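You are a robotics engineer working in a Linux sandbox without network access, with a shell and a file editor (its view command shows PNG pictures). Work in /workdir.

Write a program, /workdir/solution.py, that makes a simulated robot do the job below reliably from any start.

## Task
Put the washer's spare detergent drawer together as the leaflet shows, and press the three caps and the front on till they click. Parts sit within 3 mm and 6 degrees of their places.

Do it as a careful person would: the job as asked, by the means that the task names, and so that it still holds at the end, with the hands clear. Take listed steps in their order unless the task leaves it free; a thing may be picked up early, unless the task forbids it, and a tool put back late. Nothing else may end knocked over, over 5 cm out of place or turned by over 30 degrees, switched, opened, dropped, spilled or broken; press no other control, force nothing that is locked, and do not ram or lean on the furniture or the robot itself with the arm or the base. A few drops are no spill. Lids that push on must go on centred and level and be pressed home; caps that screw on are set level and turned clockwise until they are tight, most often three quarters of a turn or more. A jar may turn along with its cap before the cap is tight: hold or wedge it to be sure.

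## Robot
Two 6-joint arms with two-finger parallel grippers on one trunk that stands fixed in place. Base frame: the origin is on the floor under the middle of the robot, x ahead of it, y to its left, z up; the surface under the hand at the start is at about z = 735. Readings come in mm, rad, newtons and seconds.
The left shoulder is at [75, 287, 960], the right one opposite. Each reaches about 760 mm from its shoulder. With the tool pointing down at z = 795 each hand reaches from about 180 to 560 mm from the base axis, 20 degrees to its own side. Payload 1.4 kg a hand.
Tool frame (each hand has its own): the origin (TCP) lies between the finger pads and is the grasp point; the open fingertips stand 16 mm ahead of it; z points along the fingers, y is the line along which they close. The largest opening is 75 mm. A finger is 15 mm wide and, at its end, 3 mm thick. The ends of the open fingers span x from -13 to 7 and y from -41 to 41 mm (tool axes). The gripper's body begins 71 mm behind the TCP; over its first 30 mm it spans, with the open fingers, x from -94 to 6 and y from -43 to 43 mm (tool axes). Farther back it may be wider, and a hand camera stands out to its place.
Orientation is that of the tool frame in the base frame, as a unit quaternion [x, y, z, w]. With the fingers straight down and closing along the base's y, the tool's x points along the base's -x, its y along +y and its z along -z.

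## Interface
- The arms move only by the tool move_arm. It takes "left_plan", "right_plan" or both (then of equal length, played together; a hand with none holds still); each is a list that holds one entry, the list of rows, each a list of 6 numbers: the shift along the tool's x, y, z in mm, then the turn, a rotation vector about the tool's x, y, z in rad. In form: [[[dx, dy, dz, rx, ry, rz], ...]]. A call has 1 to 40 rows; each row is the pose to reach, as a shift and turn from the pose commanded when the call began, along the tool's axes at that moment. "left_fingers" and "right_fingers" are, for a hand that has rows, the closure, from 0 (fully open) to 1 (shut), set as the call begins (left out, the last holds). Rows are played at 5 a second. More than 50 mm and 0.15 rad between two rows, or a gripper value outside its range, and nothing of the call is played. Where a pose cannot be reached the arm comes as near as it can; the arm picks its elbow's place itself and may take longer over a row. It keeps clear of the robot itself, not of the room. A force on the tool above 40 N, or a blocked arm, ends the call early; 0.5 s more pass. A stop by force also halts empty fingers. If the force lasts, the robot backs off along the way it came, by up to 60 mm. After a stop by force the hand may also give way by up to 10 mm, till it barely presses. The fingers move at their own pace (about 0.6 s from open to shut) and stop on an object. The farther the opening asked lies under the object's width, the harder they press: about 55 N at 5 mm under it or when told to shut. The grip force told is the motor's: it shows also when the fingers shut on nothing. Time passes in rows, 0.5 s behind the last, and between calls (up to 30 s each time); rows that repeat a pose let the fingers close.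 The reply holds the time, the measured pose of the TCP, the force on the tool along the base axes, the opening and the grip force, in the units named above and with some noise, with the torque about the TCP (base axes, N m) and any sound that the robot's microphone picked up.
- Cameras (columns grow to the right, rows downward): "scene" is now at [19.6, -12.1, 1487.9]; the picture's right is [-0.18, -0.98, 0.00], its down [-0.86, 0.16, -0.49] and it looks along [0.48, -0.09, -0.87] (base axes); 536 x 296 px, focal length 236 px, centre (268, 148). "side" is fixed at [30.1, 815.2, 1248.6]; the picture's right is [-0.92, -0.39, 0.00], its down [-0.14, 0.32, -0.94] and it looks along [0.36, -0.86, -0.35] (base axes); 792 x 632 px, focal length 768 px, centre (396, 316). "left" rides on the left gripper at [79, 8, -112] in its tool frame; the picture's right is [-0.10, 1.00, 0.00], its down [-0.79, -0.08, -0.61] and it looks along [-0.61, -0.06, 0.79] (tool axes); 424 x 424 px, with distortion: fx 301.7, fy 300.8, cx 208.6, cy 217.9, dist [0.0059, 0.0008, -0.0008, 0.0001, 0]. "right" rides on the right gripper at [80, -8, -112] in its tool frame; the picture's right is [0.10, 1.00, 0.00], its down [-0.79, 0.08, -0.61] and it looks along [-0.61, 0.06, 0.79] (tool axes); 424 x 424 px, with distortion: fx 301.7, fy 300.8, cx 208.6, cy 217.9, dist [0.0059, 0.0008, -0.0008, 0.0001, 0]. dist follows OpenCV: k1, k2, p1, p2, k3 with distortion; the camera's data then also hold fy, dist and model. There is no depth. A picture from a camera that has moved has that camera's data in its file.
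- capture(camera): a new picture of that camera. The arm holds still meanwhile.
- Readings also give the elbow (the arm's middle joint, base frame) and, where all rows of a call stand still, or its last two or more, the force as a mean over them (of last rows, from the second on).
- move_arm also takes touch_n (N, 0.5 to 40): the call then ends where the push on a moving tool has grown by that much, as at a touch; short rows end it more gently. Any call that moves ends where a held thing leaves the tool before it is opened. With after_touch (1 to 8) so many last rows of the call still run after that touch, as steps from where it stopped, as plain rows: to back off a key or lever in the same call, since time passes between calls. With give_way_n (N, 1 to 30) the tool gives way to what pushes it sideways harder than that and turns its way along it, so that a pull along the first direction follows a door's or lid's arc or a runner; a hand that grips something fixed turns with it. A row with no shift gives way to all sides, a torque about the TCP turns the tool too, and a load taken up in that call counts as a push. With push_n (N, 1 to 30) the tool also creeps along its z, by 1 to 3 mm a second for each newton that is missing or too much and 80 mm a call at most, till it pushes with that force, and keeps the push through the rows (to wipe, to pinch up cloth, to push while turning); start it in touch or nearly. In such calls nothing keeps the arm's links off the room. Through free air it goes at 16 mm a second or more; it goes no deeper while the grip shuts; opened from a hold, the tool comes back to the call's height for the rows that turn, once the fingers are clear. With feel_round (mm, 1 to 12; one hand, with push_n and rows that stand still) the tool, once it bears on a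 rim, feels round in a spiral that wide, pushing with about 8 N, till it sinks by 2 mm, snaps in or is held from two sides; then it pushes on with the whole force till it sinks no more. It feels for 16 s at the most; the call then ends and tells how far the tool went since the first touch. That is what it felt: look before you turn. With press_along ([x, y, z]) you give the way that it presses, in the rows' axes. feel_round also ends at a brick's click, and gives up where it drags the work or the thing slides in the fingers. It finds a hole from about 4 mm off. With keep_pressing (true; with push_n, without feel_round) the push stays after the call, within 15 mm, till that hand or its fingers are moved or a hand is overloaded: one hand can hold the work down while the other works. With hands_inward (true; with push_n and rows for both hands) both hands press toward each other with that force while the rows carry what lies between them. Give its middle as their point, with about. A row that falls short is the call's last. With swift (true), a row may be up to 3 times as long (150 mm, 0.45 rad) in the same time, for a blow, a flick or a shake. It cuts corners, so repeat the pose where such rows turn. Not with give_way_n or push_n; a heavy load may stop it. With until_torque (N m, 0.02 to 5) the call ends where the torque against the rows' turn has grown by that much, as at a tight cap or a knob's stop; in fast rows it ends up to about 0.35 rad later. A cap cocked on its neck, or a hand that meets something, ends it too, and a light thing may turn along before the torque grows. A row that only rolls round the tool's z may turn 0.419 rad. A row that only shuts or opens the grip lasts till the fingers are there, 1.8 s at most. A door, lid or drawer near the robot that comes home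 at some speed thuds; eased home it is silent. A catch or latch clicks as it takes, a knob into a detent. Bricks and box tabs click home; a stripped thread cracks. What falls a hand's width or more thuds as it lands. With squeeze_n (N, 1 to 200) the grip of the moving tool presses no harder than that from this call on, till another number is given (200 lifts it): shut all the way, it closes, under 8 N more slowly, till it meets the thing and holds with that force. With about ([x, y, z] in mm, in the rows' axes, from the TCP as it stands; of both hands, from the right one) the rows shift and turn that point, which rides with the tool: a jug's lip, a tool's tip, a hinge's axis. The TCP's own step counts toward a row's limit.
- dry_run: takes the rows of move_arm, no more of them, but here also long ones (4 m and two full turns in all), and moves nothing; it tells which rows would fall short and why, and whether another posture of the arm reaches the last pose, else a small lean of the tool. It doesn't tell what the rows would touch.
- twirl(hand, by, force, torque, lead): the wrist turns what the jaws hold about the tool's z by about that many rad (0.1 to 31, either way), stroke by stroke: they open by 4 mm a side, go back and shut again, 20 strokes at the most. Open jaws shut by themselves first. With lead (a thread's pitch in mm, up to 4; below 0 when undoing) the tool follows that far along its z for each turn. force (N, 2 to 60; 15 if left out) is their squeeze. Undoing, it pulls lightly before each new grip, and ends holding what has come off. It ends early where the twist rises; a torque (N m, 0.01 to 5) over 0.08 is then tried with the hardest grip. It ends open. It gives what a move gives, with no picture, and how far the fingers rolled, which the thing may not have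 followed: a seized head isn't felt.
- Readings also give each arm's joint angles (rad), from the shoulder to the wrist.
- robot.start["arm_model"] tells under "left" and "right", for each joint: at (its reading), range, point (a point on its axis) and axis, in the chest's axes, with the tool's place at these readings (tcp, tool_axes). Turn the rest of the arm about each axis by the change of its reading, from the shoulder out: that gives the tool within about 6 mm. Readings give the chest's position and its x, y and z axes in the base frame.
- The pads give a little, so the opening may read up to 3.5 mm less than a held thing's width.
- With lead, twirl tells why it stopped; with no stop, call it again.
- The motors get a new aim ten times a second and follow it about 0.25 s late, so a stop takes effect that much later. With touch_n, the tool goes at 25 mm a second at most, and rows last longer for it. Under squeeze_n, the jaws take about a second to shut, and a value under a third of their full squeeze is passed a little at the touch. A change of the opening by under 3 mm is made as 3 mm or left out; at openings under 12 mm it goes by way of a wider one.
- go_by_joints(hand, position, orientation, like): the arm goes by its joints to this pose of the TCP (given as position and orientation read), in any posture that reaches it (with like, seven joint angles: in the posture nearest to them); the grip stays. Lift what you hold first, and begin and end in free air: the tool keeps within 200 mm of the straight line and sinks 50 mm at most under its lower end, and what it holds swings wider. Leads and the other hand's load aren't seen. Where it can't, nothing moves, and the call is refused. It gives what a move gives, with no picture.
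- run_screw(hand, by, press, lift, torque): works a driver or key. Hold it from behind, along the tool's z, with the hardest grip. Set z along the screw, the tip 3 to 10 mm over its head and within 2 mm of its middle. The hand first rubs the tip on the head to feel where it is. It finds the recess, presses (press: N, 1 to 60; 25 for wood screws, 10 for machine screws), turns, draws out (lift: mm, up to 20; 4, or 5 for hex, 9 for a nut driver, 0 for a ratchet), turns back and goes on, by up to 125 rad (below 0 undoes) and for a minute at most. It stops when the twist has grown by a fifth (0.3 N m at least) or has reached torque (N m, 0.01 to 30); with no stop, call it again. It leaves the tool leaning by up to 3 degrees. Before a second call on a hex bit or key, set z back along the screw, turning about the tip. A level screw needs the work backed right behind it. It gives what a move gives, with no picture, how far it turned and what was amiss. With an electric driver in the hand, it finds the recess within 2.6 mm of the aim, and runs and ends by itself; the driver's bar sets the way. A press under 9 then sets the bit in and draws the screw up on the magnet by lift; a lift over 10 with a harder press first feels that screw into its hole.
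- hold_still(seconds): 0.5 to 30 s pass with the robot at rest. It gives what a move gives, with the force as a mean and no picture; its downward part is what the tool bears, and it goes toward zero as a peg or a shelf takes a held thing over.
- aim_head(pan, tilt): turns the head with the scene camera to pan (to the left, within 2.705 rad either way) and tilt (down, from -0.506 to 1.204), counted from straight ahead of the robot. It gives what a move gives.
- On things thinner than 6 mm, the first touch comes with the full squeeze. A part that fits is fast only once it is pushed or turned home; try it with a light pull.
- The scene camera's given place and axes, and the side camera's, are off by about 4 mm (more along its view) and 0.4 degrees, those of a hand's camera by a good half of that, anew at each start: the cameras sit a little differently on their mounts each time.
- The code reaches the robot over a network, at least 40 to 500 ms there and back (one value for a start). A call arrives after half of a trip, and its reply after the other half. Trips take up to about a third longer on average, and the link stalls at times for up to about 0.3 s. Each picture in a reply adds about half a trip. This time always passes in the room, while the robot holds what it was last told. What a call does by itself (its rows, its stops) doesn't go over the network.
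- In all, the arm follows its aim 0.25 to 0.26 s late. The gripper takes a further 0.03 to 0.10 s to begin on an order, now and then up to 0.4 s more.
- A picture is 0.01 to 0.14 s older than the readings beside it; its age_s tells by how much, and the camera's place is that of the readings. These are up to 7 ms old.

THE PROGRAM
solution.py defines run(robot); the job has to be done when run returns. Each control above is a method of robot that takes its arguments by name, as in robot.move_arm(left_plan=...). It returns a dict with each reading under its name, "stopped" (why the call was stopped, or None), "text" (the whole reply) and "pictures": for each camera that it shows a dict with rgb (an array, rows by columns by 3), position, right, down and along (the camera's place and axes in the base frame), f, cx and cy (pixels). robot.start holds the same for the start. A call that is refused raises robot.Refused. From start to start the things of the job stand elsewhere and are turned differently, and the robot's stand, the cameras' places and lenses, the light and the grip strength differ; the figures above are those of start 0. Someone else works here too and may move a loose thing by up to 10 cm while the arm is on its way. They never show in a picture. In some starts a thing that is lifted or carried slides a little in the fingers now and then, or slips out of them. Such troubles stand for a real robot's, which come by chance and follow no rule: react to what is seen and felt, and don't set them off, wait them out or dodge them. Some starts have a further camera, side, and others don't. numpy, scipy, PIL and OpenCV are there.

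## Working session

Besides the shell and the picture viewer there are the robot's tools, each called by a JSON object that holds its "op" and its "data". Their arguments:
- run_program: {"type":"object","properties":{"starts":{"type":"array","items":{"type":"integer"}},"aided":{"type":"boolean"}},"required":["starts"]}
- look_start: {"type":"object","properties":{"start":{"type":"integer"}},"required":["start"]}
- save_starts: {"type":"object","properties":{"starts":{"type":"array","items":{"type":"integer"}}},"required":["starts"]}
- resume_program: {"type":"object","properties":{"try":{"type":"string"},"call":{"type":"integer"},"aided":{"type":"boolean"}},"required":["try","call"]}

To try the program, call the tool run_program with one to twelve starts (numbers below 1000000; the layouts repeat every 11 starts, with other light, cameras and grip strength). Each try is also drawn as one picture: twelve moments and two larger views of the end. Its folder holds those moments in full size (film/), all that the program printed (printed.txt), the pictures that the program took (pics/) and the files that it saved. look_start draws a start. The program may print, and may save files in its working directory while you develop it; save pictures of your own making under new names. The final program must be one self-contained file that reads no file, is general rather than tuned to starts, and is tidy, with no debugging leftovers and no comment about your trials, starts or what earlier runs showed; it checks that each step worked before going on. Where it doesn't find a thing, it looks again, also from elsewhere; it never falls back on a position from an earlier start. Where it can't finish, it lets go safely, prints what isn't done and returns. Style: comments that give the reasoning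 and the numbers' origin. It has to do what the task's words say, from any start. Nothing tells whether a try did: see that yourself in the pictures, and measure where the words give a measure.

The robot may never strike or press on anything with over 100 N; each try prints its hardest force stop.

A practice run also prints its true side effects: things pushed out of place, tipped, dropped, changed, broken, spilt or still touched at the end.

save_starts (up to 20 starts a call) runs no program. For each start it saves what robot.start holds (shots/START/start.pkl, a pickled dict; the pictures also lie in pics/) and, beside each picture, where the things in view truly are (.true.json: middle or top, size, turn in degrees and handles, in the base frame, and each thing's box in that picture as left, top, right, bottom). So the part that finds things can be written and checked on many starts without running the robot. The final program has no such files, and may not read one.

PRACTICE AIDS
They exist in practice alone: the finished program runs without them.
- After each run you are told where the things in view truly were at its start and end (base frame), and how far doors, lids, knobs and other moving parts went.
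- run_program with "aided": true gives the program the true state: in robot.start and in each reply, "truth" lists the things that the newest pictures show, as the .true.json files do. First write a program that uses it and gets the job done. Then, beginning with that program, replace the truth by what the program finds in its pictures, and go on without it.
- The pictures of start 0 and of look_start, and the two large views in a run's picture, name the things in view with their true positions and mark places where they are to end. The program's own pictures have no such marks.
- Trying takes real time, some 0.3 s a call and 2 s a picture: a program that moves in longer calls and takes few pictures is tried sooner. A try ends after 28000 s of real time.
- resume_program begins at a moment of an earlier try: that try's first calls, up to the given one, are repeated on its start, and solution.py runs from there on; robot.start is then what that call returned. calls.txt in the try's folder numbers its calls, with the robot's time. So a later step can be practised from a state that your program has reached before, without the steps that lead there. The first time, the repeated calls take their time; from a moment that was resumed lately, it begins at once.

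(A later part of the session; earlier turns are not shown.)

```bash
cd /workdir; cat src/60_things*
```

```text
# ------------------------------------------------------------------ things

TABLE_TOP, BOARD_TOP = 735., 744.
STANDS = (275, -65), (335, -65)             # where the dividers' stands are fixed on the board
PEGS = (275, 25), (335, 25), (-305, 30)     # and the pegs for the caps


def grips(middle, half, closing, width, opening, depth, cost=0., turns=range(-180, 180, 15), heading=-Z):
    """Grips on a face with this middle and half size, `width` thick along `closing`.

    The fingers point along `heading`, turned about `closing` by each of `turns` (degrees),
    and their tips reach `depth` past the face's border.
    """
    for angle, y in itertools.product(turns, (closing, -closing)):
        z = turn(closing * angle * DEG) @ heading
        border = np.min(np.divide(half, np.abs(z) + 1e-9))
        tool = frame(np.transpose([np.cross(y, z), y, z]), middle - z * (border - depth + FINGER[0, 0]))
        yield Grip(tool, width, opening, cost)


Grip = namedtuple('Grip', 'tool width opening cost')
LEANS = range(-45, 46, 15)


def shell_grips():
    """Walls near the middle are pinched; the outer one serves once the pockets are filled."""
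    walls = ((-6, .5, 25), Y, 0), ((-43.5, 30, 25), X, 1), ((31.5, 30, 25), X, 1), ((-12, -61, 25), Y, 3)
    return [grip for place, across, cost in walls for grip in grips(place, 10, across, 3, 22, 20, cost, LEANS)]


def insert_grips():
    """Across its 56 mm it goes into the shell; a wall is pinched only to fetch it nearer."""
    middle, half = (0, 0, 22.9), (35.2, 28, 22.9)
    return [*grips(middle, half, Y, 56, 75, 16), *grips(middle, half, X, 70.4, 75, 16, 6),
            *grips((33.8, 0, 35), 10.7, X, 2.8, 20, 19, 1, LEANS), *grips((0, 26.6, 35), 10.7, Y, 2.8, 18, 19, 1, LEANS)]


def cap_grips():
    """By its head; by its tube or its two ends to fetch one that lies awkwardly."""
    return [*grips((0, 0, 40.2), 1.6, Y, 23.6, 42, 9.6, 0, [*range(-135, 136, 15), -50, 50]),
            *grips((0, 0, 12), 8.75, Y, 17.5, 34, 14, 2, [*range(-135, -44, 15), *range(45, 136, 15)]),
            *grips((0, 0, 20.9), 11.8, Z, 41.8, 62, 15, 2, [0], X)]


def divider_grips():
    """By the tab's faces; by its edges only if the divider has fallen flat."""
    return [*grips((0, 0, 44), 12, X, 2.7, 22, 19, 0, LEANS), *grips((0, 0, 46), 1, Y, 29.4, 48, 2, 6, LEANS)]


def front_grips():
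    """From above it is held at y = -30, where the inner finger ends over the open channel."""
    found = [*grips((0, -30, 46), 6.7, X, 26.6, 54, 10, 0, (-30, -15, 0, 15, 30))]
    for side in (-1, 1):
        found += grips((0, side * 60, 42), 11, X, 26.6, 54, 22, 1, [-side * a for a in (15, 30, 45, 60, 75)])
        found += grips((6, side * 25, 26.4), 7.3, Z, 52.7, 75, 17, 1, range(-60, 61, 15), -X)
    return found


# A seat leaves under 1 mm of play a side, and the arm is sure only to 2 mm. So a part is tipped
# and held off to one side (`clear`) till its lowest `corner` is past the rim; then it is led back
# till it bears on the rim's side, which lines it up. Its last edge is `lead` mm above that corner.
Hook = namedtuple('Hook', 'corner tip clear lead')


def hooks(corners, degrees, clear):
    """Hooks that tip a part toward each of these corners; `clear` counts toward the corner too."""
    ways = [unit(np.sign(np.round(corner, 3))) for corner in corners]
    return [Hook(np.array(corner, float), degrees * DEG * np.cross(Z, way), clear * way, 0)
            for corner, way in zip(corners, ways)]


def upward(direction):
    return align(direction, Z) if direction[2] > -1 else rx(np.pi)


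class Thing(Node):
    """A part. `ups` are those of its own directions that can point up when it rests: it is
    laid out on one of the first `usual` and set down on one of the first `steady` of them.
    `fold` counts the turns about its z that leave it the same."""

    def __init__(self, belief, name, solids, colour, ups=(Z,), usual=1, steady=1, fold=1, grips=(), spacing=3.):
        super().__init__(belief)
        self.steady = steady
        self.weight = 0.        # N
        self.name, self.colour, self.solids = name, colour, solids
        self.shape = self.figure = Shape(solids, spacing)       # its figure takes in the parts that sit in it
        self.rests = [upward(up) for up in ups]
        # A part that has fallen may lean on anything, as high up as the shell's rim.
        tumbles = [upward(unit(up)) for up in np.transpose(grid(*[(-1., 0, 1)] * 3))
                   if up.any() and (fold == 1 or tuple(up[:2]) >= (0, 0)) and (fold < 3 or up[1] == 0)]
        self.ways = [(rests, 0, False) for rests in (self.rests[:usual], self.rests[usual:]) if rests]
        self.ways += [(tumbles, lift, True) for lift in (0, 18, 35) if name != 'shell']
        self.symmetries = frame(rz(np.arange(fold) * 2 * np.pi / fold))
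        self.grips = [grip for grip in grips if self.takes(grip)]
        self.failures = np.zeros(len(self.grips))
        self.known = False      # whether it has been found
        self.sharp = False      # whether a hand camera has seen how it lies
        self.snaps = False      # whether it has yet to snap in
        self.done = False
        self.host = self.seat = self.entry = self.hooks = self.crown = None
        self.in_shell = frame()

    def belongs(self, host, seat, entry, hooks, crown, snaps=False):
        """Its place in `host` when it is home, how far above that it meets the host's rim,
        how it gets past that, and the spot on it that is pressed."""
        self.host, self.seat, self.entry, self.hooks = host, shift(*seat), entry, hooks
        self.crown, self.snaps = np.array(crown, float), snaps
        self.in_shell = host.in_shell @ self.seat

    def offset(self):
        """How far it is from home (mm) and how far it is turned from it (degrees)."""
        poses = inverse(self.seat) @ self.seen_from(self.host)[0] @ self.symmetries
        return min(to_step(poses), key=lambda step: norm(step[3:])) / spreads(1, 1)

    def sit(self, height, doubt):
        """Takes it to be in its seat, about this high; the seat's play is all that it can be off."""
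        self.put(self.host, self.seat @ shift(z=height), spreads((0.5, 0.5, doubt), 0.6))

    @property
    def entered(self):
        """Whether it is on its way into its seat, so that pressing will bring it home."""
        offset = self.offset()
        return self.known and norm(offset[:2]) < 3.5 and -4 < offset[2] < self.entry - 3 and norm(offset[3:5]) < 8

    def takes(self, grip):
        """Whether the fingers stay clear of the part's other walls, open and nearly shut."""
        return not any(self.shape.holds(carry(grip.tool @ shift(x, 0, z), finger_shape(width).point)).any()
                       for width in (grip.width + 2, grip.opening) for x, z in ((0, 0), (-2, 2), (2, 2)))

    def resting(self, rest, x, y, level, yaw):
        """Poses in which the thing rests with its middle over (x, y)."""
        origin = -rest @ self.shape.middle * (1, 1, 0) - Z * (self.shape.corners @ rest[2]).min()
        return frame(rz(yaw), np.stack(np.broadcast_arrays(x, y, level), -1)) @ frame(rest, origin)

    @property
    def centre(self):
        return carry(self.pose, self.shape.middle[None])[0]


@lru_cache
def finger_shape(width):
    return Shape(finger_solids(width), 2., creases=False)


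class Scene:
    """Where the things are, as far as the cameras have shown."""

    def __init__(self, robot):
        self.robot = robot
        self.belief = belief = Belief()
        self.arms = [Arm(robot, side, belief) for side in ('left', 'right')]
        self.head = Node(belief, Node(belief), frame(), spreads((3, 3, 5), 0.4))
        colours = {'green': GREEN, 'yellow': YELLOW, 'blue': BLUE}
        lying = np.array([np.cos(4.5 * DEG), 0, np.sin(4.5 * DEG)])     # a cap's head props it up
        self.board = Thing(belief, 'board', BOARD, WOOD, spacing=10)
        self.shell = Thing(belief, 'shell', shell_solids(), WHITE, grips=shell_grips(), spacing=4)
        self.front = Thing(belief, 'front', front_solids(), WHITE, (Z, X, Y, -Y, -X, -Z), 2, 4, 1, front_grips())
        self.inserts = [Thing(belief, name + ' insert', insert_solids(colour), colour, (Z, X, Y, -Z), 1, 3, 2,
                              insert_grips()) for name, colour in colours.items()]
        self.caps = [Thing(belief, name + ' cap', cap_solids(colour), colour, (Z, lying, -Z), 2, 2, 24, cap_grips(), 2)
                     for name, colour in colours.items()]
        self.dividers = [Thing(belief, name + ' divider', DIVIDER, GREY, (X,), 1, 1, 2, divider_grips(), 2)
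                         for name in ('first', 'second')]
        for divider, x in zip(self.dividers, SLOTS):
            divider.belongs(self.shell, (x, -30.25, FLOOR), 32, hooks([28.4 * Y, -28.4 * Y], 8, -2), (0, 0, 55.9))
        for insert, cap in zip(self.inserts, self.caps):
            insert.belongs(self.shell, (POCKETS[insert.colour], 30.75, 3.35), 31.65,
                           hooks(box(-35.2, 35.2, -28, 28, 0, 0)[::2], 8, -3.2), (0, 0, 38.8))
            cap.belongs(insert, (0, 0, 18), 20.8, hooks(5.3 * rz(np.arange(8) * 45 * DEG) @ X, 12, 2), (0, 0, 41.8), True)
        # The 4 mm slot between the front's plate and tongue is 7 mm behind its middle. The plate
        # reaches 19.5 mm lower than the tongue, so the front needs no tipping.
        self.front.belongs(self.shell, (125.5, 0, 2), 13.5, [Hook(-5 * X, 0 * X, 2.5 * X, 19.5)], (-7.5, 0, 52.7), True)
        self.shell.weight, self.front.weight = 2.6, 0.9
        self.stands = [Thing(belief, 'stand', STAND, WOOD) for _ in STANDS]
        self.pegs = [Thing(belief, 'peg', PEG, WOOD) for _ in PEGS]
        # In this order each thing can be told from what is left unexplained by those before it.
        self.parts = [self.shell, *self.inserts, self.front, *self.caps, *self.dividers]
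        self.things = [self.board, *self.stands, *self.pegs, *self.parts]
        self.top = self.room = None     # maps over PLAN
        self.site = frame()             # where the drawer is put together

    def take_stock(self):
        """Fits of the shell go astray by a wall's thickness once parts hide it, so those that are
        home become part of its figure."""
        solids = [(carry(part.in_shell, corners), colour) for part in self.parts[1:] if part.done
                  for corners, colour in part.solids]
        self.shell.figure = Shape(self.shell.solids + solids, 4)

    # Taking pictures

    def photograph(self, arm):
        view = View(self.robot.capture(camera=arm.side)['pictures'][arm.side], arm.camera)
        view.free[305:] = 0     # the gripper's body
        for corners, _ in finger_solids(arm.width):
            view.free &= 1 - view.silhouette(corners, inverse(arm.camera.local))
        view.free = cv2.erode(view.free, np.ones((7, 7), np.uint8))
        return view

    def calibrate(self, arm):
        """Finds how the camera sits on the hand from the outline of the open fingers."""
        view = View(self.robot.capture(camera=arm.side)['pictures'][arm.side], arm.camera)
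        view.free[255:] = 0
        guess = inverse(arm.camera.local)
        fingers, spread = finger_shape(FULL_WIDTH), np.diag(spreads(2.5, 0.2) ** 2)
        starts = view.slide(fingers, [guess], 18)[:1]
        pose, share, _ = view.fit(fingers, starts[0][1], guess, spread, reaches=(8, 6, 4, 3, 2, 2))
        if share > 0.5:
            arm.camera.put(arm, inverse(pose), spreads(0.5, 0.2))
        return share > 0.5

    def overview(self, pan=0., tilt=0.95):
        self.robot.aim_head(pan=pan, tilt=tilt)
        picture = self.robot.capture(camera='scene')['pictures']['scene']
        self.head.parent.local = camera_pose(picture)
        return View(picture, self.head)

    # Finding things in them

    def company(self, view, thing, pose):
        """The things that may hide this one at `pose`, as (shape, pose in the camera's frame)."""
        into, company = inverse(view.camera.pose), []
        here = unit(carry(into @ pose, thing.figure.middle[None])[0])
        for other in self.things[1:]:
            there = carry(into, other.centre[None])[0]
            near = norm(np.cross(here, there)) < norm(thing.figure.half) + norm(other.shape.half) + 30
            if other.known and other is not thing and near and not (other.done and thing is self.shell):
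                company.append((other.shape, into @ other.pose))
        return company

    def best_fit(self, view, thing, trials, others, colours=None):
        """Fits from each (start, guess, spread); gives the best as (score, pose, information)."""
        best = -np.inf, None, None
        for start, guess, spread in trials:
            pose, share, information = view.fit(thing.figure, start, guess, spread, others, (6, 4, 3, 2, 2))
            step = to_step(inverse(guess) @ pose)
            score = (share * view.agreement(thing.figure, pose, others, colours)
                     - 0.003 * step @ np.linalg.solve(spread, step))
            if score > best[0]:
                best = score, pose, information
        return best

    def fit_near(self, view, thing, guess, spread, others):
        """The best fit among the poses that this forecast allows."""
        pixel = norm(guess[:3, 3]) / view.focal[0]
        reach = int(np.clip(3 * np.sqrt(spread.diagonal()[:3].max()) / pixel, 4, 60))
        starts = guess @ to_pose(SAMPLES[:4 + min(reach, 20)] @ np.linalg.cholesky(spread).T)
        starts = [guess] + [pose for _, pose in view.slide(thing.figure, starts, reach, others)[:3]]
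        return self.best_fit(view, thing, [(start, guess, spread) for start in starts], others)

    def follow(self, view, thing, least=0.35):
        """Looks for a thing where it is believed to be, and learns from it. None if out of sight."""
        guess, slope = thing.seen_from(view.camera)
        others = self.company(view, thing, thing.pose)
        if not view.faces(thing.figure, guess, others)[2]:
            return None
        # Any fit may be off by 0.15 pixels. Its distance rests on the thing's size in the picture,
        # and light and blur move that by most of a pixel.
        middle = carry(guess, thing.figure.middle[None])[0]
        pixel = norm(middle) / view.focal[0]
        ray = middle @ guess[:3, :3] * 0.7 * pixel / np.median(thing.figure.half)
        spread = slope @ self.belief.covariance @ slope.T + block_diag(
            EYE * (0.15 * pixel) ** 2 + np.outer(ray, ray), EYE * (0.05 * DEG) ** 2)
        score, pose, information = self.fit_near(view, thing, guess, spread, others)
        FOLLOWED(self, view, thing, score, guess, pose)  # DEV
        # It may have slid in the fingers or been nudged; that is believed if it fits clearly better.
        held = isinstance(thing.parent, Arm)
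        if view.camera is not self.head and (held or score < 0.55) and not (thing.done and thing.host):
            astray = spreads((1, 0.2, 5), (0.3, 10, 0.3)) if held else self.doubt(thing, 6, 5)
            wider = spread + thing.noise(astray)
            fit = self.fit_near(view, thing, guess, wider, others)
            if fit[0] > max(least, score + 0.05):
                thing.loosen(astray)
                spread, (score, pose, information) = wider, fit
                LOG('      ASTRAY'); FOLLOWED(self, view, thing, score, guess, pose)  # DEV
        if score > least:
            self.belief.learn(slope, spread, to_step(inverse(guess) @ pose), information)
        return bool(score > least)

    def expected(self, view, but=None):
        """The colour that each pixel would have with only the known things on the table."""
        into = inverse(view.camera.pose)
        colours = np.full(view.free.shape, TABLE)
        things = [t for t in self.things if t.known and t is not but]
        for thing in sorted(things, key=lambda t: (t is not self.board, t.centre[2])):
            pose = into @ thing.pose
            v, u = np.nonzero(view.silhouette(thing.shape.corners, pose))
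            if len(u):
                step = 1 + int(np.sqrt(len(u) / 6000))
                cells, index = np.unique(u // step + 1j * (v // step), return_inverse=True)
                rays = view.ray((np.c_[cells.real, cells.imag] + 0.5) * step - 0.5)
                way, colour = thing.shape.hit(inverse(pose)[:3, 3], rays @ pose[:3, :3])
                colours[v, u] = np.where(np.isfinite(way)[index], colour[index], colours[v, u])
        return colours

    def level(self, x, y):
        """The height of the table or board at these places."""
        if not self.board.known:
            return np.full(np.shape(x), TABLE_TOP)
        return np.where(self.inside_board(x, y) > 0, BOARD_TOP, TABLE_TOP)

    def inside_board(self, x, y):
        """How far places lie inside the board's outline."""
        flat = (np.stack([x, y], -1) - self.board.pose[:2, 3]) @ self.board.pose[:2, :2]
        return (self.board.shape.half[:2] - np.abs(flat)).min(-1)

    def from_above(self, view, image, height):
        """A picture's values at the cells of PLAN, taken at this height."""
        pixels = view.project(carry(inverse(view.camera.pose), np.c_[PLAN, np.ones(len(PLAN)) * height]))
        return (view.read(image, pixels) * view.shows(pixels)).reshape(PLAN_SIZE).astype(np.float32)

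    def hunt(self, view, thing, ways, least=0.2, within=np.inf):
        """Searches a picture for a thing, up to `within` mm from where it was. `ways` lists
        how it may lie, the likeliest first, as (rests, height over the table, whether it leans)."""
        colours = view.colours * (1 - 0.8 * np.moveaxis(ALIKE[self.expected(view, thing)], -1, 0))
        size = np.sqrt(np.prod(np.sort(thing.shape.half)[1:]))
        yaws = np.arange(-120, -59, 4) if thing is self.board else np.arange(0, 360, 15 if size < 80 else 7.5)
        best = least, None
        for rests, lift, tumbled in ways:
            # Seen from above, the thing is a patch of its colour and size that nothing else explains.
            height = self.level(*PLAN.T) + lift + thing.shape.half.min()
            patch = self.from_above(view, colours[thing.colour], height) * (self.top > 0)
            patch = blur(patch, 0.6 * size / CELL) - blur(patch, 1.5 * size / CELL)
            patch.flat[norm(PLAN - thing.centre[:2], axis=1) > within] = 0
            for _ in range(2 if tumbled else 4):
                if patch.max() < 0.01 or best[0] > 0.55:
                    break
                x, y = PLAN[patch.argmax()]
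                patch.flat[norm(PLAN - (x, y), axis=1) < 1.3 * size] = 0
                poses = [thing.resting(rest, x, y, self.level(x, y) + lift, yaw * DEG) for rest in rests
                         for yaw in yaws if abs(rest[2, 2]) < 0.9 or yaw < 360 / len(thing.symmetries)]
                found = self.try_poses(view, thing, poses, (rests, lift, tumbled), 0.7 * size + 12, colours)
                # An odd way of lying has to fit clearly better than a likelier one.
                if found[0] > best[0] + 0.03 * (best[1] is not None):
                    best = *found, tumbled
        LOG('      hunt', thing.name, round(best[0], 2), best[1] is not None, best[2:])  # DEV
        if best[1] is None:
            return False
        _, pose, tumbled = best
        thing.put(None, pose if tumbled else self.settled(thing, pose),
                  spreads(8, 12) if tumbled else self.doubt(thing, 8, 5))
        thing.known, thing.sharp = True, view.camera is not self.head
        self.follow(view, thing, 0.)
        return True

    def try_poses(self, view, thing, poses, way, reach, colours):
        """The best fit within `reach` mm of any of these resting poses, as (score, pose)."""
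        camera, (rests, lift, tumbled) = view.camera.pose, way
        others = self.company(view, thing, poses[0])
        reach = int(reach * view.focal[0] / norm(poses[0][:3, 3] - camera[:3, 3]))
        # Sliding ignores perspective, so the best poses are set down anew and slid again.
        for keep in 8, 6, 4:
            found = view.slide(thing.figure, inverse(camera) @ poses, reach, others, colours)
            poses = [self.settled(thing, camera @ pose, rests, lift) for _, pose in found[:keep * (1 + tumbled)]]
            poses, reach = np.reshape(poses, (-1, 4, 4)), reach // 2 + 2
        spread = self.doubt(thing, 30, 20) + (spreads(6, 10) if tumbled else spreads(2, 0.3))
        trials = [(pose, pose, thing.noise(spread, camera @ pose)) for pose in inverse(camera) @ poses]
        score, pose, _ = self.best_fit(view, thing, trials, others, colours)
        if pose is None:
            return 0., None
        # A piece of a shirt or of the leaflet has more of its colour all round it.
        outside = cv2.distanceTransform(1 - view.silhouette(thing.figure.corners, pose), cv2.DIST_L2, 3)
        return score * (1 - colours[thing.colour][(outside > 2) & (outside < 7)].mean()), camera @ pose

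    def doubt(self, thing, across, yaw):
        """Spreads of a resting pose. Small things may be propped on the board's 9 mm edge."""
        height, tilt = (0.4, 0.15) if thing in (self.board, self.shell) else (4, 5)
        return spreads((across, across, height), (tilt, tilt, yaw))

    def survey(self, view):
        """The first search: the table, the board with what is fixed on it, then the parts."""
        self.map_table(view)
        if not self.hunt(view, self.board, self.board.ways[:1]):
            return False
        for fixture, (x, y) in zip(self.stands + self.pegs, STANDS + PEGS):
            fixture.put(self.board, shift(x, y, BOARD_TOP - TABLE_TOP), spreads(2, 0.5))
            fixture.known = True
        for divider, stand in zip(self.dividers, self.stands):
            divider.put(stand, frame(), spreads(0.5, 0.7))
            divider.known = True
        for part in self.parts[:-2]:
            self.hunt(view, part, part.ways[:1])
        self.map_obstacles(view)
        return True

    def map_table(self, view):
        """Notes how far inside the table's top each place is; the top is the outline of the
        largest patch of its colour."""
        bare = self.from_above(view, view.colours[TABLE], TABLE_TOP) > 0.5
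        _, patches, sizes, _ = cv2.connectedComponentsWithStats(bare.astype(np.uint8))
        cells = np.argwhere(patches == 1 + sizes[1:, cv2.CC_STAT_AREA].argmax())[:, ::-1]
        top = cv2.fillConvexPoly(np.zeros(PLAN_SIZE, np.uint8), cv2.convexHull(cells), 1)
        # Beyond x = 700 nothing is in reach, and there the leaflet's pictures would mislead.
        top = cv2.erode(top, np.ones((3, 3))) * (PLAN[:, 0] < 700).reshape(PLAN_SIZE)
        self.top = cv2.distanceTransform(top, cv2.DIST_L2, 5) * CELL

    def map_obstacles(self, view):
        """Notes how far each place is from anything that is neither bare table nor a known thing."""
        into = inverse(view.camera.pose)
        known = sum(view.silhouette(t.shape.corners, into @ t.pose) for t in self.things if t.known)
        # The table looks green where it is in deep shadow.
        harmless = view.colours[TABLE] + view.colours[GREEN] + cv2.dilate(known, np.ones((5, 5)))
        foreign = (self.from_above(view, harmless, TABLE_TOP) < 0.5).astype(np.uint8)
        # Nearer than x = 225 the picture shows the floor and the plate that carries the arms.
        foreign *= (PLAN[:, 0] > 225).reshape(PLAN_SIZE)
        foreign = cv2.morphologyEx(foreign, cv2.MORPH_OPEN, np.ones((5, 5)))
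        self.room = cv2.distanceTransform(1 - foreign, cv2.DIST_L2, 5) * CELL

    def settled(self, thing, pose, rests=None, lift=0.):
        """The resting pose that comes nearest to this one."""
        pose = pose @ thing.symmetries
        rest, pose = max(itertools.product(thing.rests if rests is None else rests, pose),
                         key=lambda pair: pair[0][2] @ pair[1][2, :3] - 1e-6 * norm(pair[1] - pose[0]))
        x, y, _ = carry(pose, thing.shape.middle[None])[0]
        level = TABLE_TOP if thing is self.board else self.level(x, y) + lift
        spin = pose[:3, :3] @ rest.T
        return thing.resting(rest, x, y, level, np.arctan2(spin[1, 0] - spin[0, 1], spin[0, 0] + spin[1, 1]))


CELL = 5.
PLAN = np.transpose(grid(np.arange(100, 900, CELL), np.arange(-900, 900, CELL)))    # the table, from above
PLAN_SIZE = 160, 360
SAMPLES = np.random.default_rng(0).normal(size=(24, 6)) * np.sign(np.arange(24))[:, None]
```

```bash
cd /workdir; cat src/70_plan*
```

```text
# ---------------------------------------------------------------- planning

HOVER = 45.         # how far a hand stands off before it grips, and lifts after
HOP = 12.           # the cost of one more pick and place, against that of awkward grips
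ROOMY = 150.        # a gap beyond which more room is of no use
Hop = namedtuple('Hop', 'cost arm grip number symmetry end last')


@lru_cache
def hand_balls(width):
    """The hand as balls (x, y, z, radius); farther from the tips they have more margin."""
    balls = [(x, y, -86, 23) for x, y in zip(*grid((-79, -44, -9), (-45, -15, 15, 45)))]
    balls += [(-44, 0, -120, 40), (-44, 0, -166, 48), (40, 0, -105, 23), (80, 0, -111, 32)]     # wrist, camera
    for z in (14.5, 9, 2, -6, -15, -25, -36, -48, -60):
        least, thick = (np.interp(-z, -FINGER[:, 0], FINGER[:, k]) for k in (1, 2))
        for x in np.linspace(least + thick / 2, 5.5 - thick / 2, 2 + int((5.5 - least) / (8 + thick))):
            balls += [(x, side * (width + thick) / 2, z, thick / 2 + (30 - z) / 18) for side in (-1, 1)]
    return np.array(balls)


def load_balls(thing, pose=frame()):
    """A thing's bounding box as a lattice of small balls."""
    spans = [np.linspace(-half, half, 2 + int(half / 10)) for half in thing.shape.half]
    return np.insert(carry(pose, thing.shape.middle + np.transpose(grid(*spans))), 3, 0, axis=1)


def lookup(chart, points):
    """A map over PLAN at these points."""
    cells = np.clip((points[..., :2] - PLAN[0]) / CELL + 0.5, 0, np.subtract(PLAN_SIZE, 1)).astype(int)
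    return chart[cells[..., 0], cells[..., 1]]


def box_distance(points, half):
    beyond = np.abs(points) - half
    return norm(np.maximum(beyond, 0), axis=-1) + np.minimum(beyond.max(-1), 0)


def trunk_distance(points):
    """The plate that carries the arms ends at x = 135, z = 895; the robot keeps 3 cm off it."""
    return norm(np.maximum(points[..., ::2] - (135, 895), 0), axis=-1) - 30


def gaps(scene, poses, balls, ignore=(), hollow=False):
    """The least distance from these balls, at each pose, to anything. Ignoring the board
    ignores the table as well. Things count as solid boxes unless `hollow` is set."""
    things = [(inverse(t.pose), t.shape) for t in scene.things if t.known and t not in ignore]
    span = norm(balls[:, :3], axis=1).max() + ROOMY
    found = [np.zeros(0)]
    for first in range(0, len(poses), 500):
        some = poses[first:first + 500]
        points = carry(some, balls[:, :3])
        x, z = points[..., 0], points[..., 2]
        # Laundry lies up to 11 cm high and the leaflet stands 30 cm high behind the board.
        gap = np.hypot(lookup(scene.room, points), np.maximum(z - np.where(x > 650, 1050, 845), 0))
        gap = np.minimum(gap, trunk_distance(points))
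        if scene.board not in ignore:
            gap = np.minimum(gap, z - TABLE_TOP)
        for into, shape in things:
            near = norm(carry(into, some[:, :3, 3]) - shape.middle, axis=1) < span + norm(shape.half)
            local = carry(into, points[near])
            distance = box_distance(local - shape.middle, shape.half)
            if hollow:
                close = distance - balls[:, 3] < 6
                distance[close] = np.min([box_distance(local[close] - middle, half) for middle, half in shape.boxes], 0)
            gap[near] = np.minimum(gap[near], distance)
        found.append(np.minimum((gap - balls[:, 3]).min(1), ROOMY))
    return np.concatenate(found)


def route(scene, arm, goal, width):
    """Joint angles on the way to `goal`, drawn up and in no farther than is needed."""
    balls = hand_balls(round(width))
    if arm.held:
        balls = np.vstack([balls, load_balls(arm.held, arm.held.local)])
    ways = []
    for lift in (0, 0.15, 0.3, 0.5, 0.75, 1):
        raised = [q + lift * (HIGH - q) * (0, 1, 1, 1, 1, 0) for q in (arm.q, goal)]
        way = densify([arm.q, *raised, goal])
        poses = arm.true_pose(way)
        gap = gaps(scene, poses, balls, [arm.held])
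        # Under way the arm strays by up to 2 cm; near the ends it is slow and strays less.
        allowed = [gap[end] - 4 + 0.25 * norm(poses[:, :3, 3] - poses[end, :3, 3], axis=1) for end in (0, -1)]
        ways.append(((gap - np.minimum(np.minimum(*allowed), 30)).min(), way))
        if ways[-1][0] >= 0:
            break
    return max(ways, key=lambda entry: entry[0])[1]


def reach_costs(arm, tools):
    """What these tool poses cost an arm: leaning is imprecise, and so is a joint near its end."""
    slack = np.min([arm.slack(arm.solve(pose))
                    for pose in (tools, tools @ shift(z=-HOVER), shift(z=HOVER) @ tools)], 0) / DEG
    lean = np.arccos(np.clip(-tools[..., 2, 2], -1, 1)) / DEG
    # Farther than 20 cm over to the other side, the forearm nears the other arm's base.
    own_side = tools[..., 1, 3] * np.sign(arm.base[1]) > -200
    bulk = hand_balls(0)[:16]
    clear = (trunk_distance(carry(tools @ shift(z=-HOVER), bulk[:, :3])) > bulk[:, 3]).all(-1)
    return np.where((slack > 3) & own_side & clear, (lean / 25) ** 2 + np.maximum(15 - slack, 0) / 4, np.inf)


def grip_costs(scene, part, poses, ignore, seating=False):
    """The cost of each grip by (pose, arm, grip), and the number of the symmetry that gives it."""
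    costs = np.full((len(poses), 2, len(part.grips), len(part.symmetries)), np.inf)
    for number, grip in enumerate(part.grips):
        tools = poses[:, None] @ part.symmetries @ grip.tool
        lean = np.arccos(np.clip(-tools[..., 2, 2], -1, 1)) / DEG
        upright = lean < 56
        if not upright.any():
            continue
        tools, lean = tools[upright], lean[upright]
        cost = np.array([reach_costs(arm, tools) for arm in scene.arms])
        reached = np.isfinite(cost).any(0)
        gap = gaps(scene, tools[reached], hand_balls(grip.width + 8 if seating else grip.opening), ignore, len(poses) == 1)
        cost[:, reached] += np.where(gap > 0, np.maximum(6 - gap, 0), np.inf)
        # A part goes into its seat best with its plain grip and the fingers straight down.
        cost += 20 * grip.cost + lean / 2 if seating else grip.cost
        for side in 0, 1:
            costs[:, side, number][upright] = cost[side]
    return costs.min(-1), costs.argmin(-1)


def spare_places(scene, part, rests):
    """Resting poses at the roomiest spots within easy reach: to the left, middle and right."""
    x, y = grid(np.arange(260, 501, 20.), np.arange(-460, 461, 20.))
    spots = frame(place=np.c_[x, y, scene.level(x, y) + 15])
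    size = norm(np.sort(part.shape.half)[1:])
    room = gaps(scene, spots, np.zeros((1, 4)), (part, scene.board))
    if part is not scene.shell:
        room = np.minimum(room, box_distance(carry(inverse(scene.site), spots[:, :3, 3]), (150, 75, 99)))
    level = (np.abs(scene.inside_board(x, y)) > size + 5) & (lookup(scene.top, spots[:, :3, 3]) > size + 15)
    # Both arms work best about 30 cm from their bases.
    merit = np.where(level & (room > size + 15), room - 0.3 * np.abs(np.hypot(x - 60, np.abs(y) - 300) - 300), -np.inf)
    places = []
    for zone in (y > 100, np.abs(y) <= 100, y < -100):
        for _ in range(2):
            best = np.where(zone, merit, -np.inf).argmax()
            if zone[best] and np.isfinite(merit[best]):
                zone = zone & (np.hypot(x - x[best], y - y[best]) > 70)
                places += [part.resting(rest, x[best], y[best], scene.level(x[best], y[best]), yaw * DEG)
                           for rest in rests for yaw in range(0, 360, 30)
                           if abs(rest[2, 2]) < 0.9 or yaw < 360 / len(part.symmetries)]
    return np.reshape(places, (-1, 4, 4))


def resting_place(scene, arm):
    """The best place to set down what an arm holds, with the grip that it has."""
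    part = arm.held
    places = spare_places(scene, part, [EYE, *part.rests[:part.steady]])[:, None] @ part.symmetries
    tools = places.reshape(-1, 4, 4) @ inverse(part.local)
    costs = reach_costs(arm, tools) + np.maximum(6 - gaps(scene, tools, hand_balls(round(arm.width)), [part]), 0)
    return tools[costs.argmin()] @ part.local


def plan(scene, part, goals, prices=0., host=None, ignore=()):
    """The first hop of the cheapest chain of picks and places that takes a part to one of
    `goals`; these are its seat if `host` is given."""
    ignore = (part, *ignore)
    start, symmetry = (table[0] for table in grip_costs(scene, part, part.pose[None], ignore))
    for side, arm in enumerate(scene.arms):
        # A hand that is already there is left there, unless another grip is clearly better.
        tools = part.pose @ part.symmetries[symmetry[side]] @ [grip.tool for grip in part.grips]
        start[side] += 6 * part.failures + 1.5 * np.minimum(norm(arm.solve(tools) - arm.q, axis=1) / (45 * DEG), 1)
    costs, turns = grip_costs(scene, part, goals, (*ignore, scene.shell, host) if host else ignore, bool(host))
    ends, values = goals, np.zeros(len(goals)) + prices
    if (start + (costs + values[:, None, None]).min(0)).min() > HOP and np.isfinite(start).any():
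        places = spare_places(scene, part, part.rests[:part.steady])
        more = grip_costs(scene, part, places, ignore)
        ends, costs, turns = (np.concatenate(pair) for pair in zip((goals, costs, turns), (places, *more)))
        values = np.r_[values, np.full(len(places), np.inf)]
        for _ in range(3):
            onward = (costs + values[:, None, None]).min(0)
            values[len(goals):] = HOP + (more[0] + onward).min((1, 2))
    total = start + costs + values[:, None, None]
    end, side, grip = np.unravel_index(total.argmin(), total.shape)
    return Hop(total.min(), scene.arms[side], part.grips[grip], grip, part.symmetries[symmetry[side, grip]],
               ends[end] @ part.symmetries[turns[end, side, grip]], end < len(goals))


def shell_sites(scene):
    """Level places for the drawer that lie lengthwise between the arms, with what each costs,
    and for each the loose parts that are in the way."""
    x, y, yaw = grid(np.arange(260, 421, 10.), np.arange(-60, 61, 20.), np.r_[-120:-59:10, 60:121:10] * DEG)
    poses = frame(rz(yaw), np.c_[x, y, scene.level(x, y)])
    outline = load_balls(scene.shell)
    outline = np.vstack([outline, outline[outline[:, 0] > 110] + (25, 0, 0, 0)])     # with the front on
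    points = carry(poses, outline[outline[:, 2] < 1, :3])
    inside = scene.inside_board(points[..., 0], points[..., 1])
    level = ((inside.min(1) > 3) | (inside.max(1) < -8)) & (lookup(scene.top, points).min(1) > 5)
    prices = (np.abs(x - 300) / 20 + np.abs(y) / 20 + np.abs(np.cos(yaw)) * 4)[level]
    poses = poses[level]
    fixed = gaps(scene, poses, outline, (scene.board, *scene.parts))
    loose = scene.parts[1:-2]
    near = np.transpose([gaps(scene, poses, outline, [t for t in scene.things if t is not part]) for part in loose])
    crowding = near < np.minimum(fixed, 25)[:, None]
    prices += np.maximum(30 - fixed, 0) + 2 * HOP * crowding.sum(1)
    order = np.array([i for i in np.argsort(prices) if fixed[i] > 8][:80], int)
    poses, prices, crowding = poses[order], prices[order], crowding[order]
    for part in (*scene.dividers, *scene.inserts, scene.front):
        # A divider can't stand on the table, so its first grip has to serve for its slot too.
        start = grip_costs(scene, part, part.pose[None], (part, scene.shell))[0]
        start = np.minimum(start, 200 if part in scene.dividers else HOP)
        seating = grip_costs(scene, part, poses @ part.seat, scene.parts, True)[0]
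        prices += np.minimum((start + seating).min((1, 2)), 200)
    order = np.argsort(prices)
    return poses[order], prices[order], [list(itertools.compress(loose, row)) for row in crowding[order]]


def vantages(scene, point, distance, width=FULL_WIDTH, leans=(0, 15, 30, 45), ignore=()):
    """Ways to point a hand at a place from this far off, as (cost, arm, joint angles)."""
    found = []
    roll, lean = grid(np.arange(0, 360, 30) * DEG, np.array(leans) * DEG)
    for arm in scene.arms:
        bearing = np.arctan2(*(point - arm.base)[1::-1])
        tools = frame(rz(bearing) @ ry(-lean) @ DOWN @ rz(roll), point) @ shift(z=-distance)
        q = arm.solve(tools)
        fit = (arm.slack(q) > 5 * DEG) & (gaps(scene, tools, hand_balls(width), ignore) > 10)
        costs = (lean / (25 * DEG)) ** 2 + np.maximum(15 - arm.slack(q) / DEG, 0) / 4
        found += [(cost, arm, angles) for cost, angles in zip(costs[fit], q[fit])]
    return sorted(found, key=lambda entry: entry[0])
```

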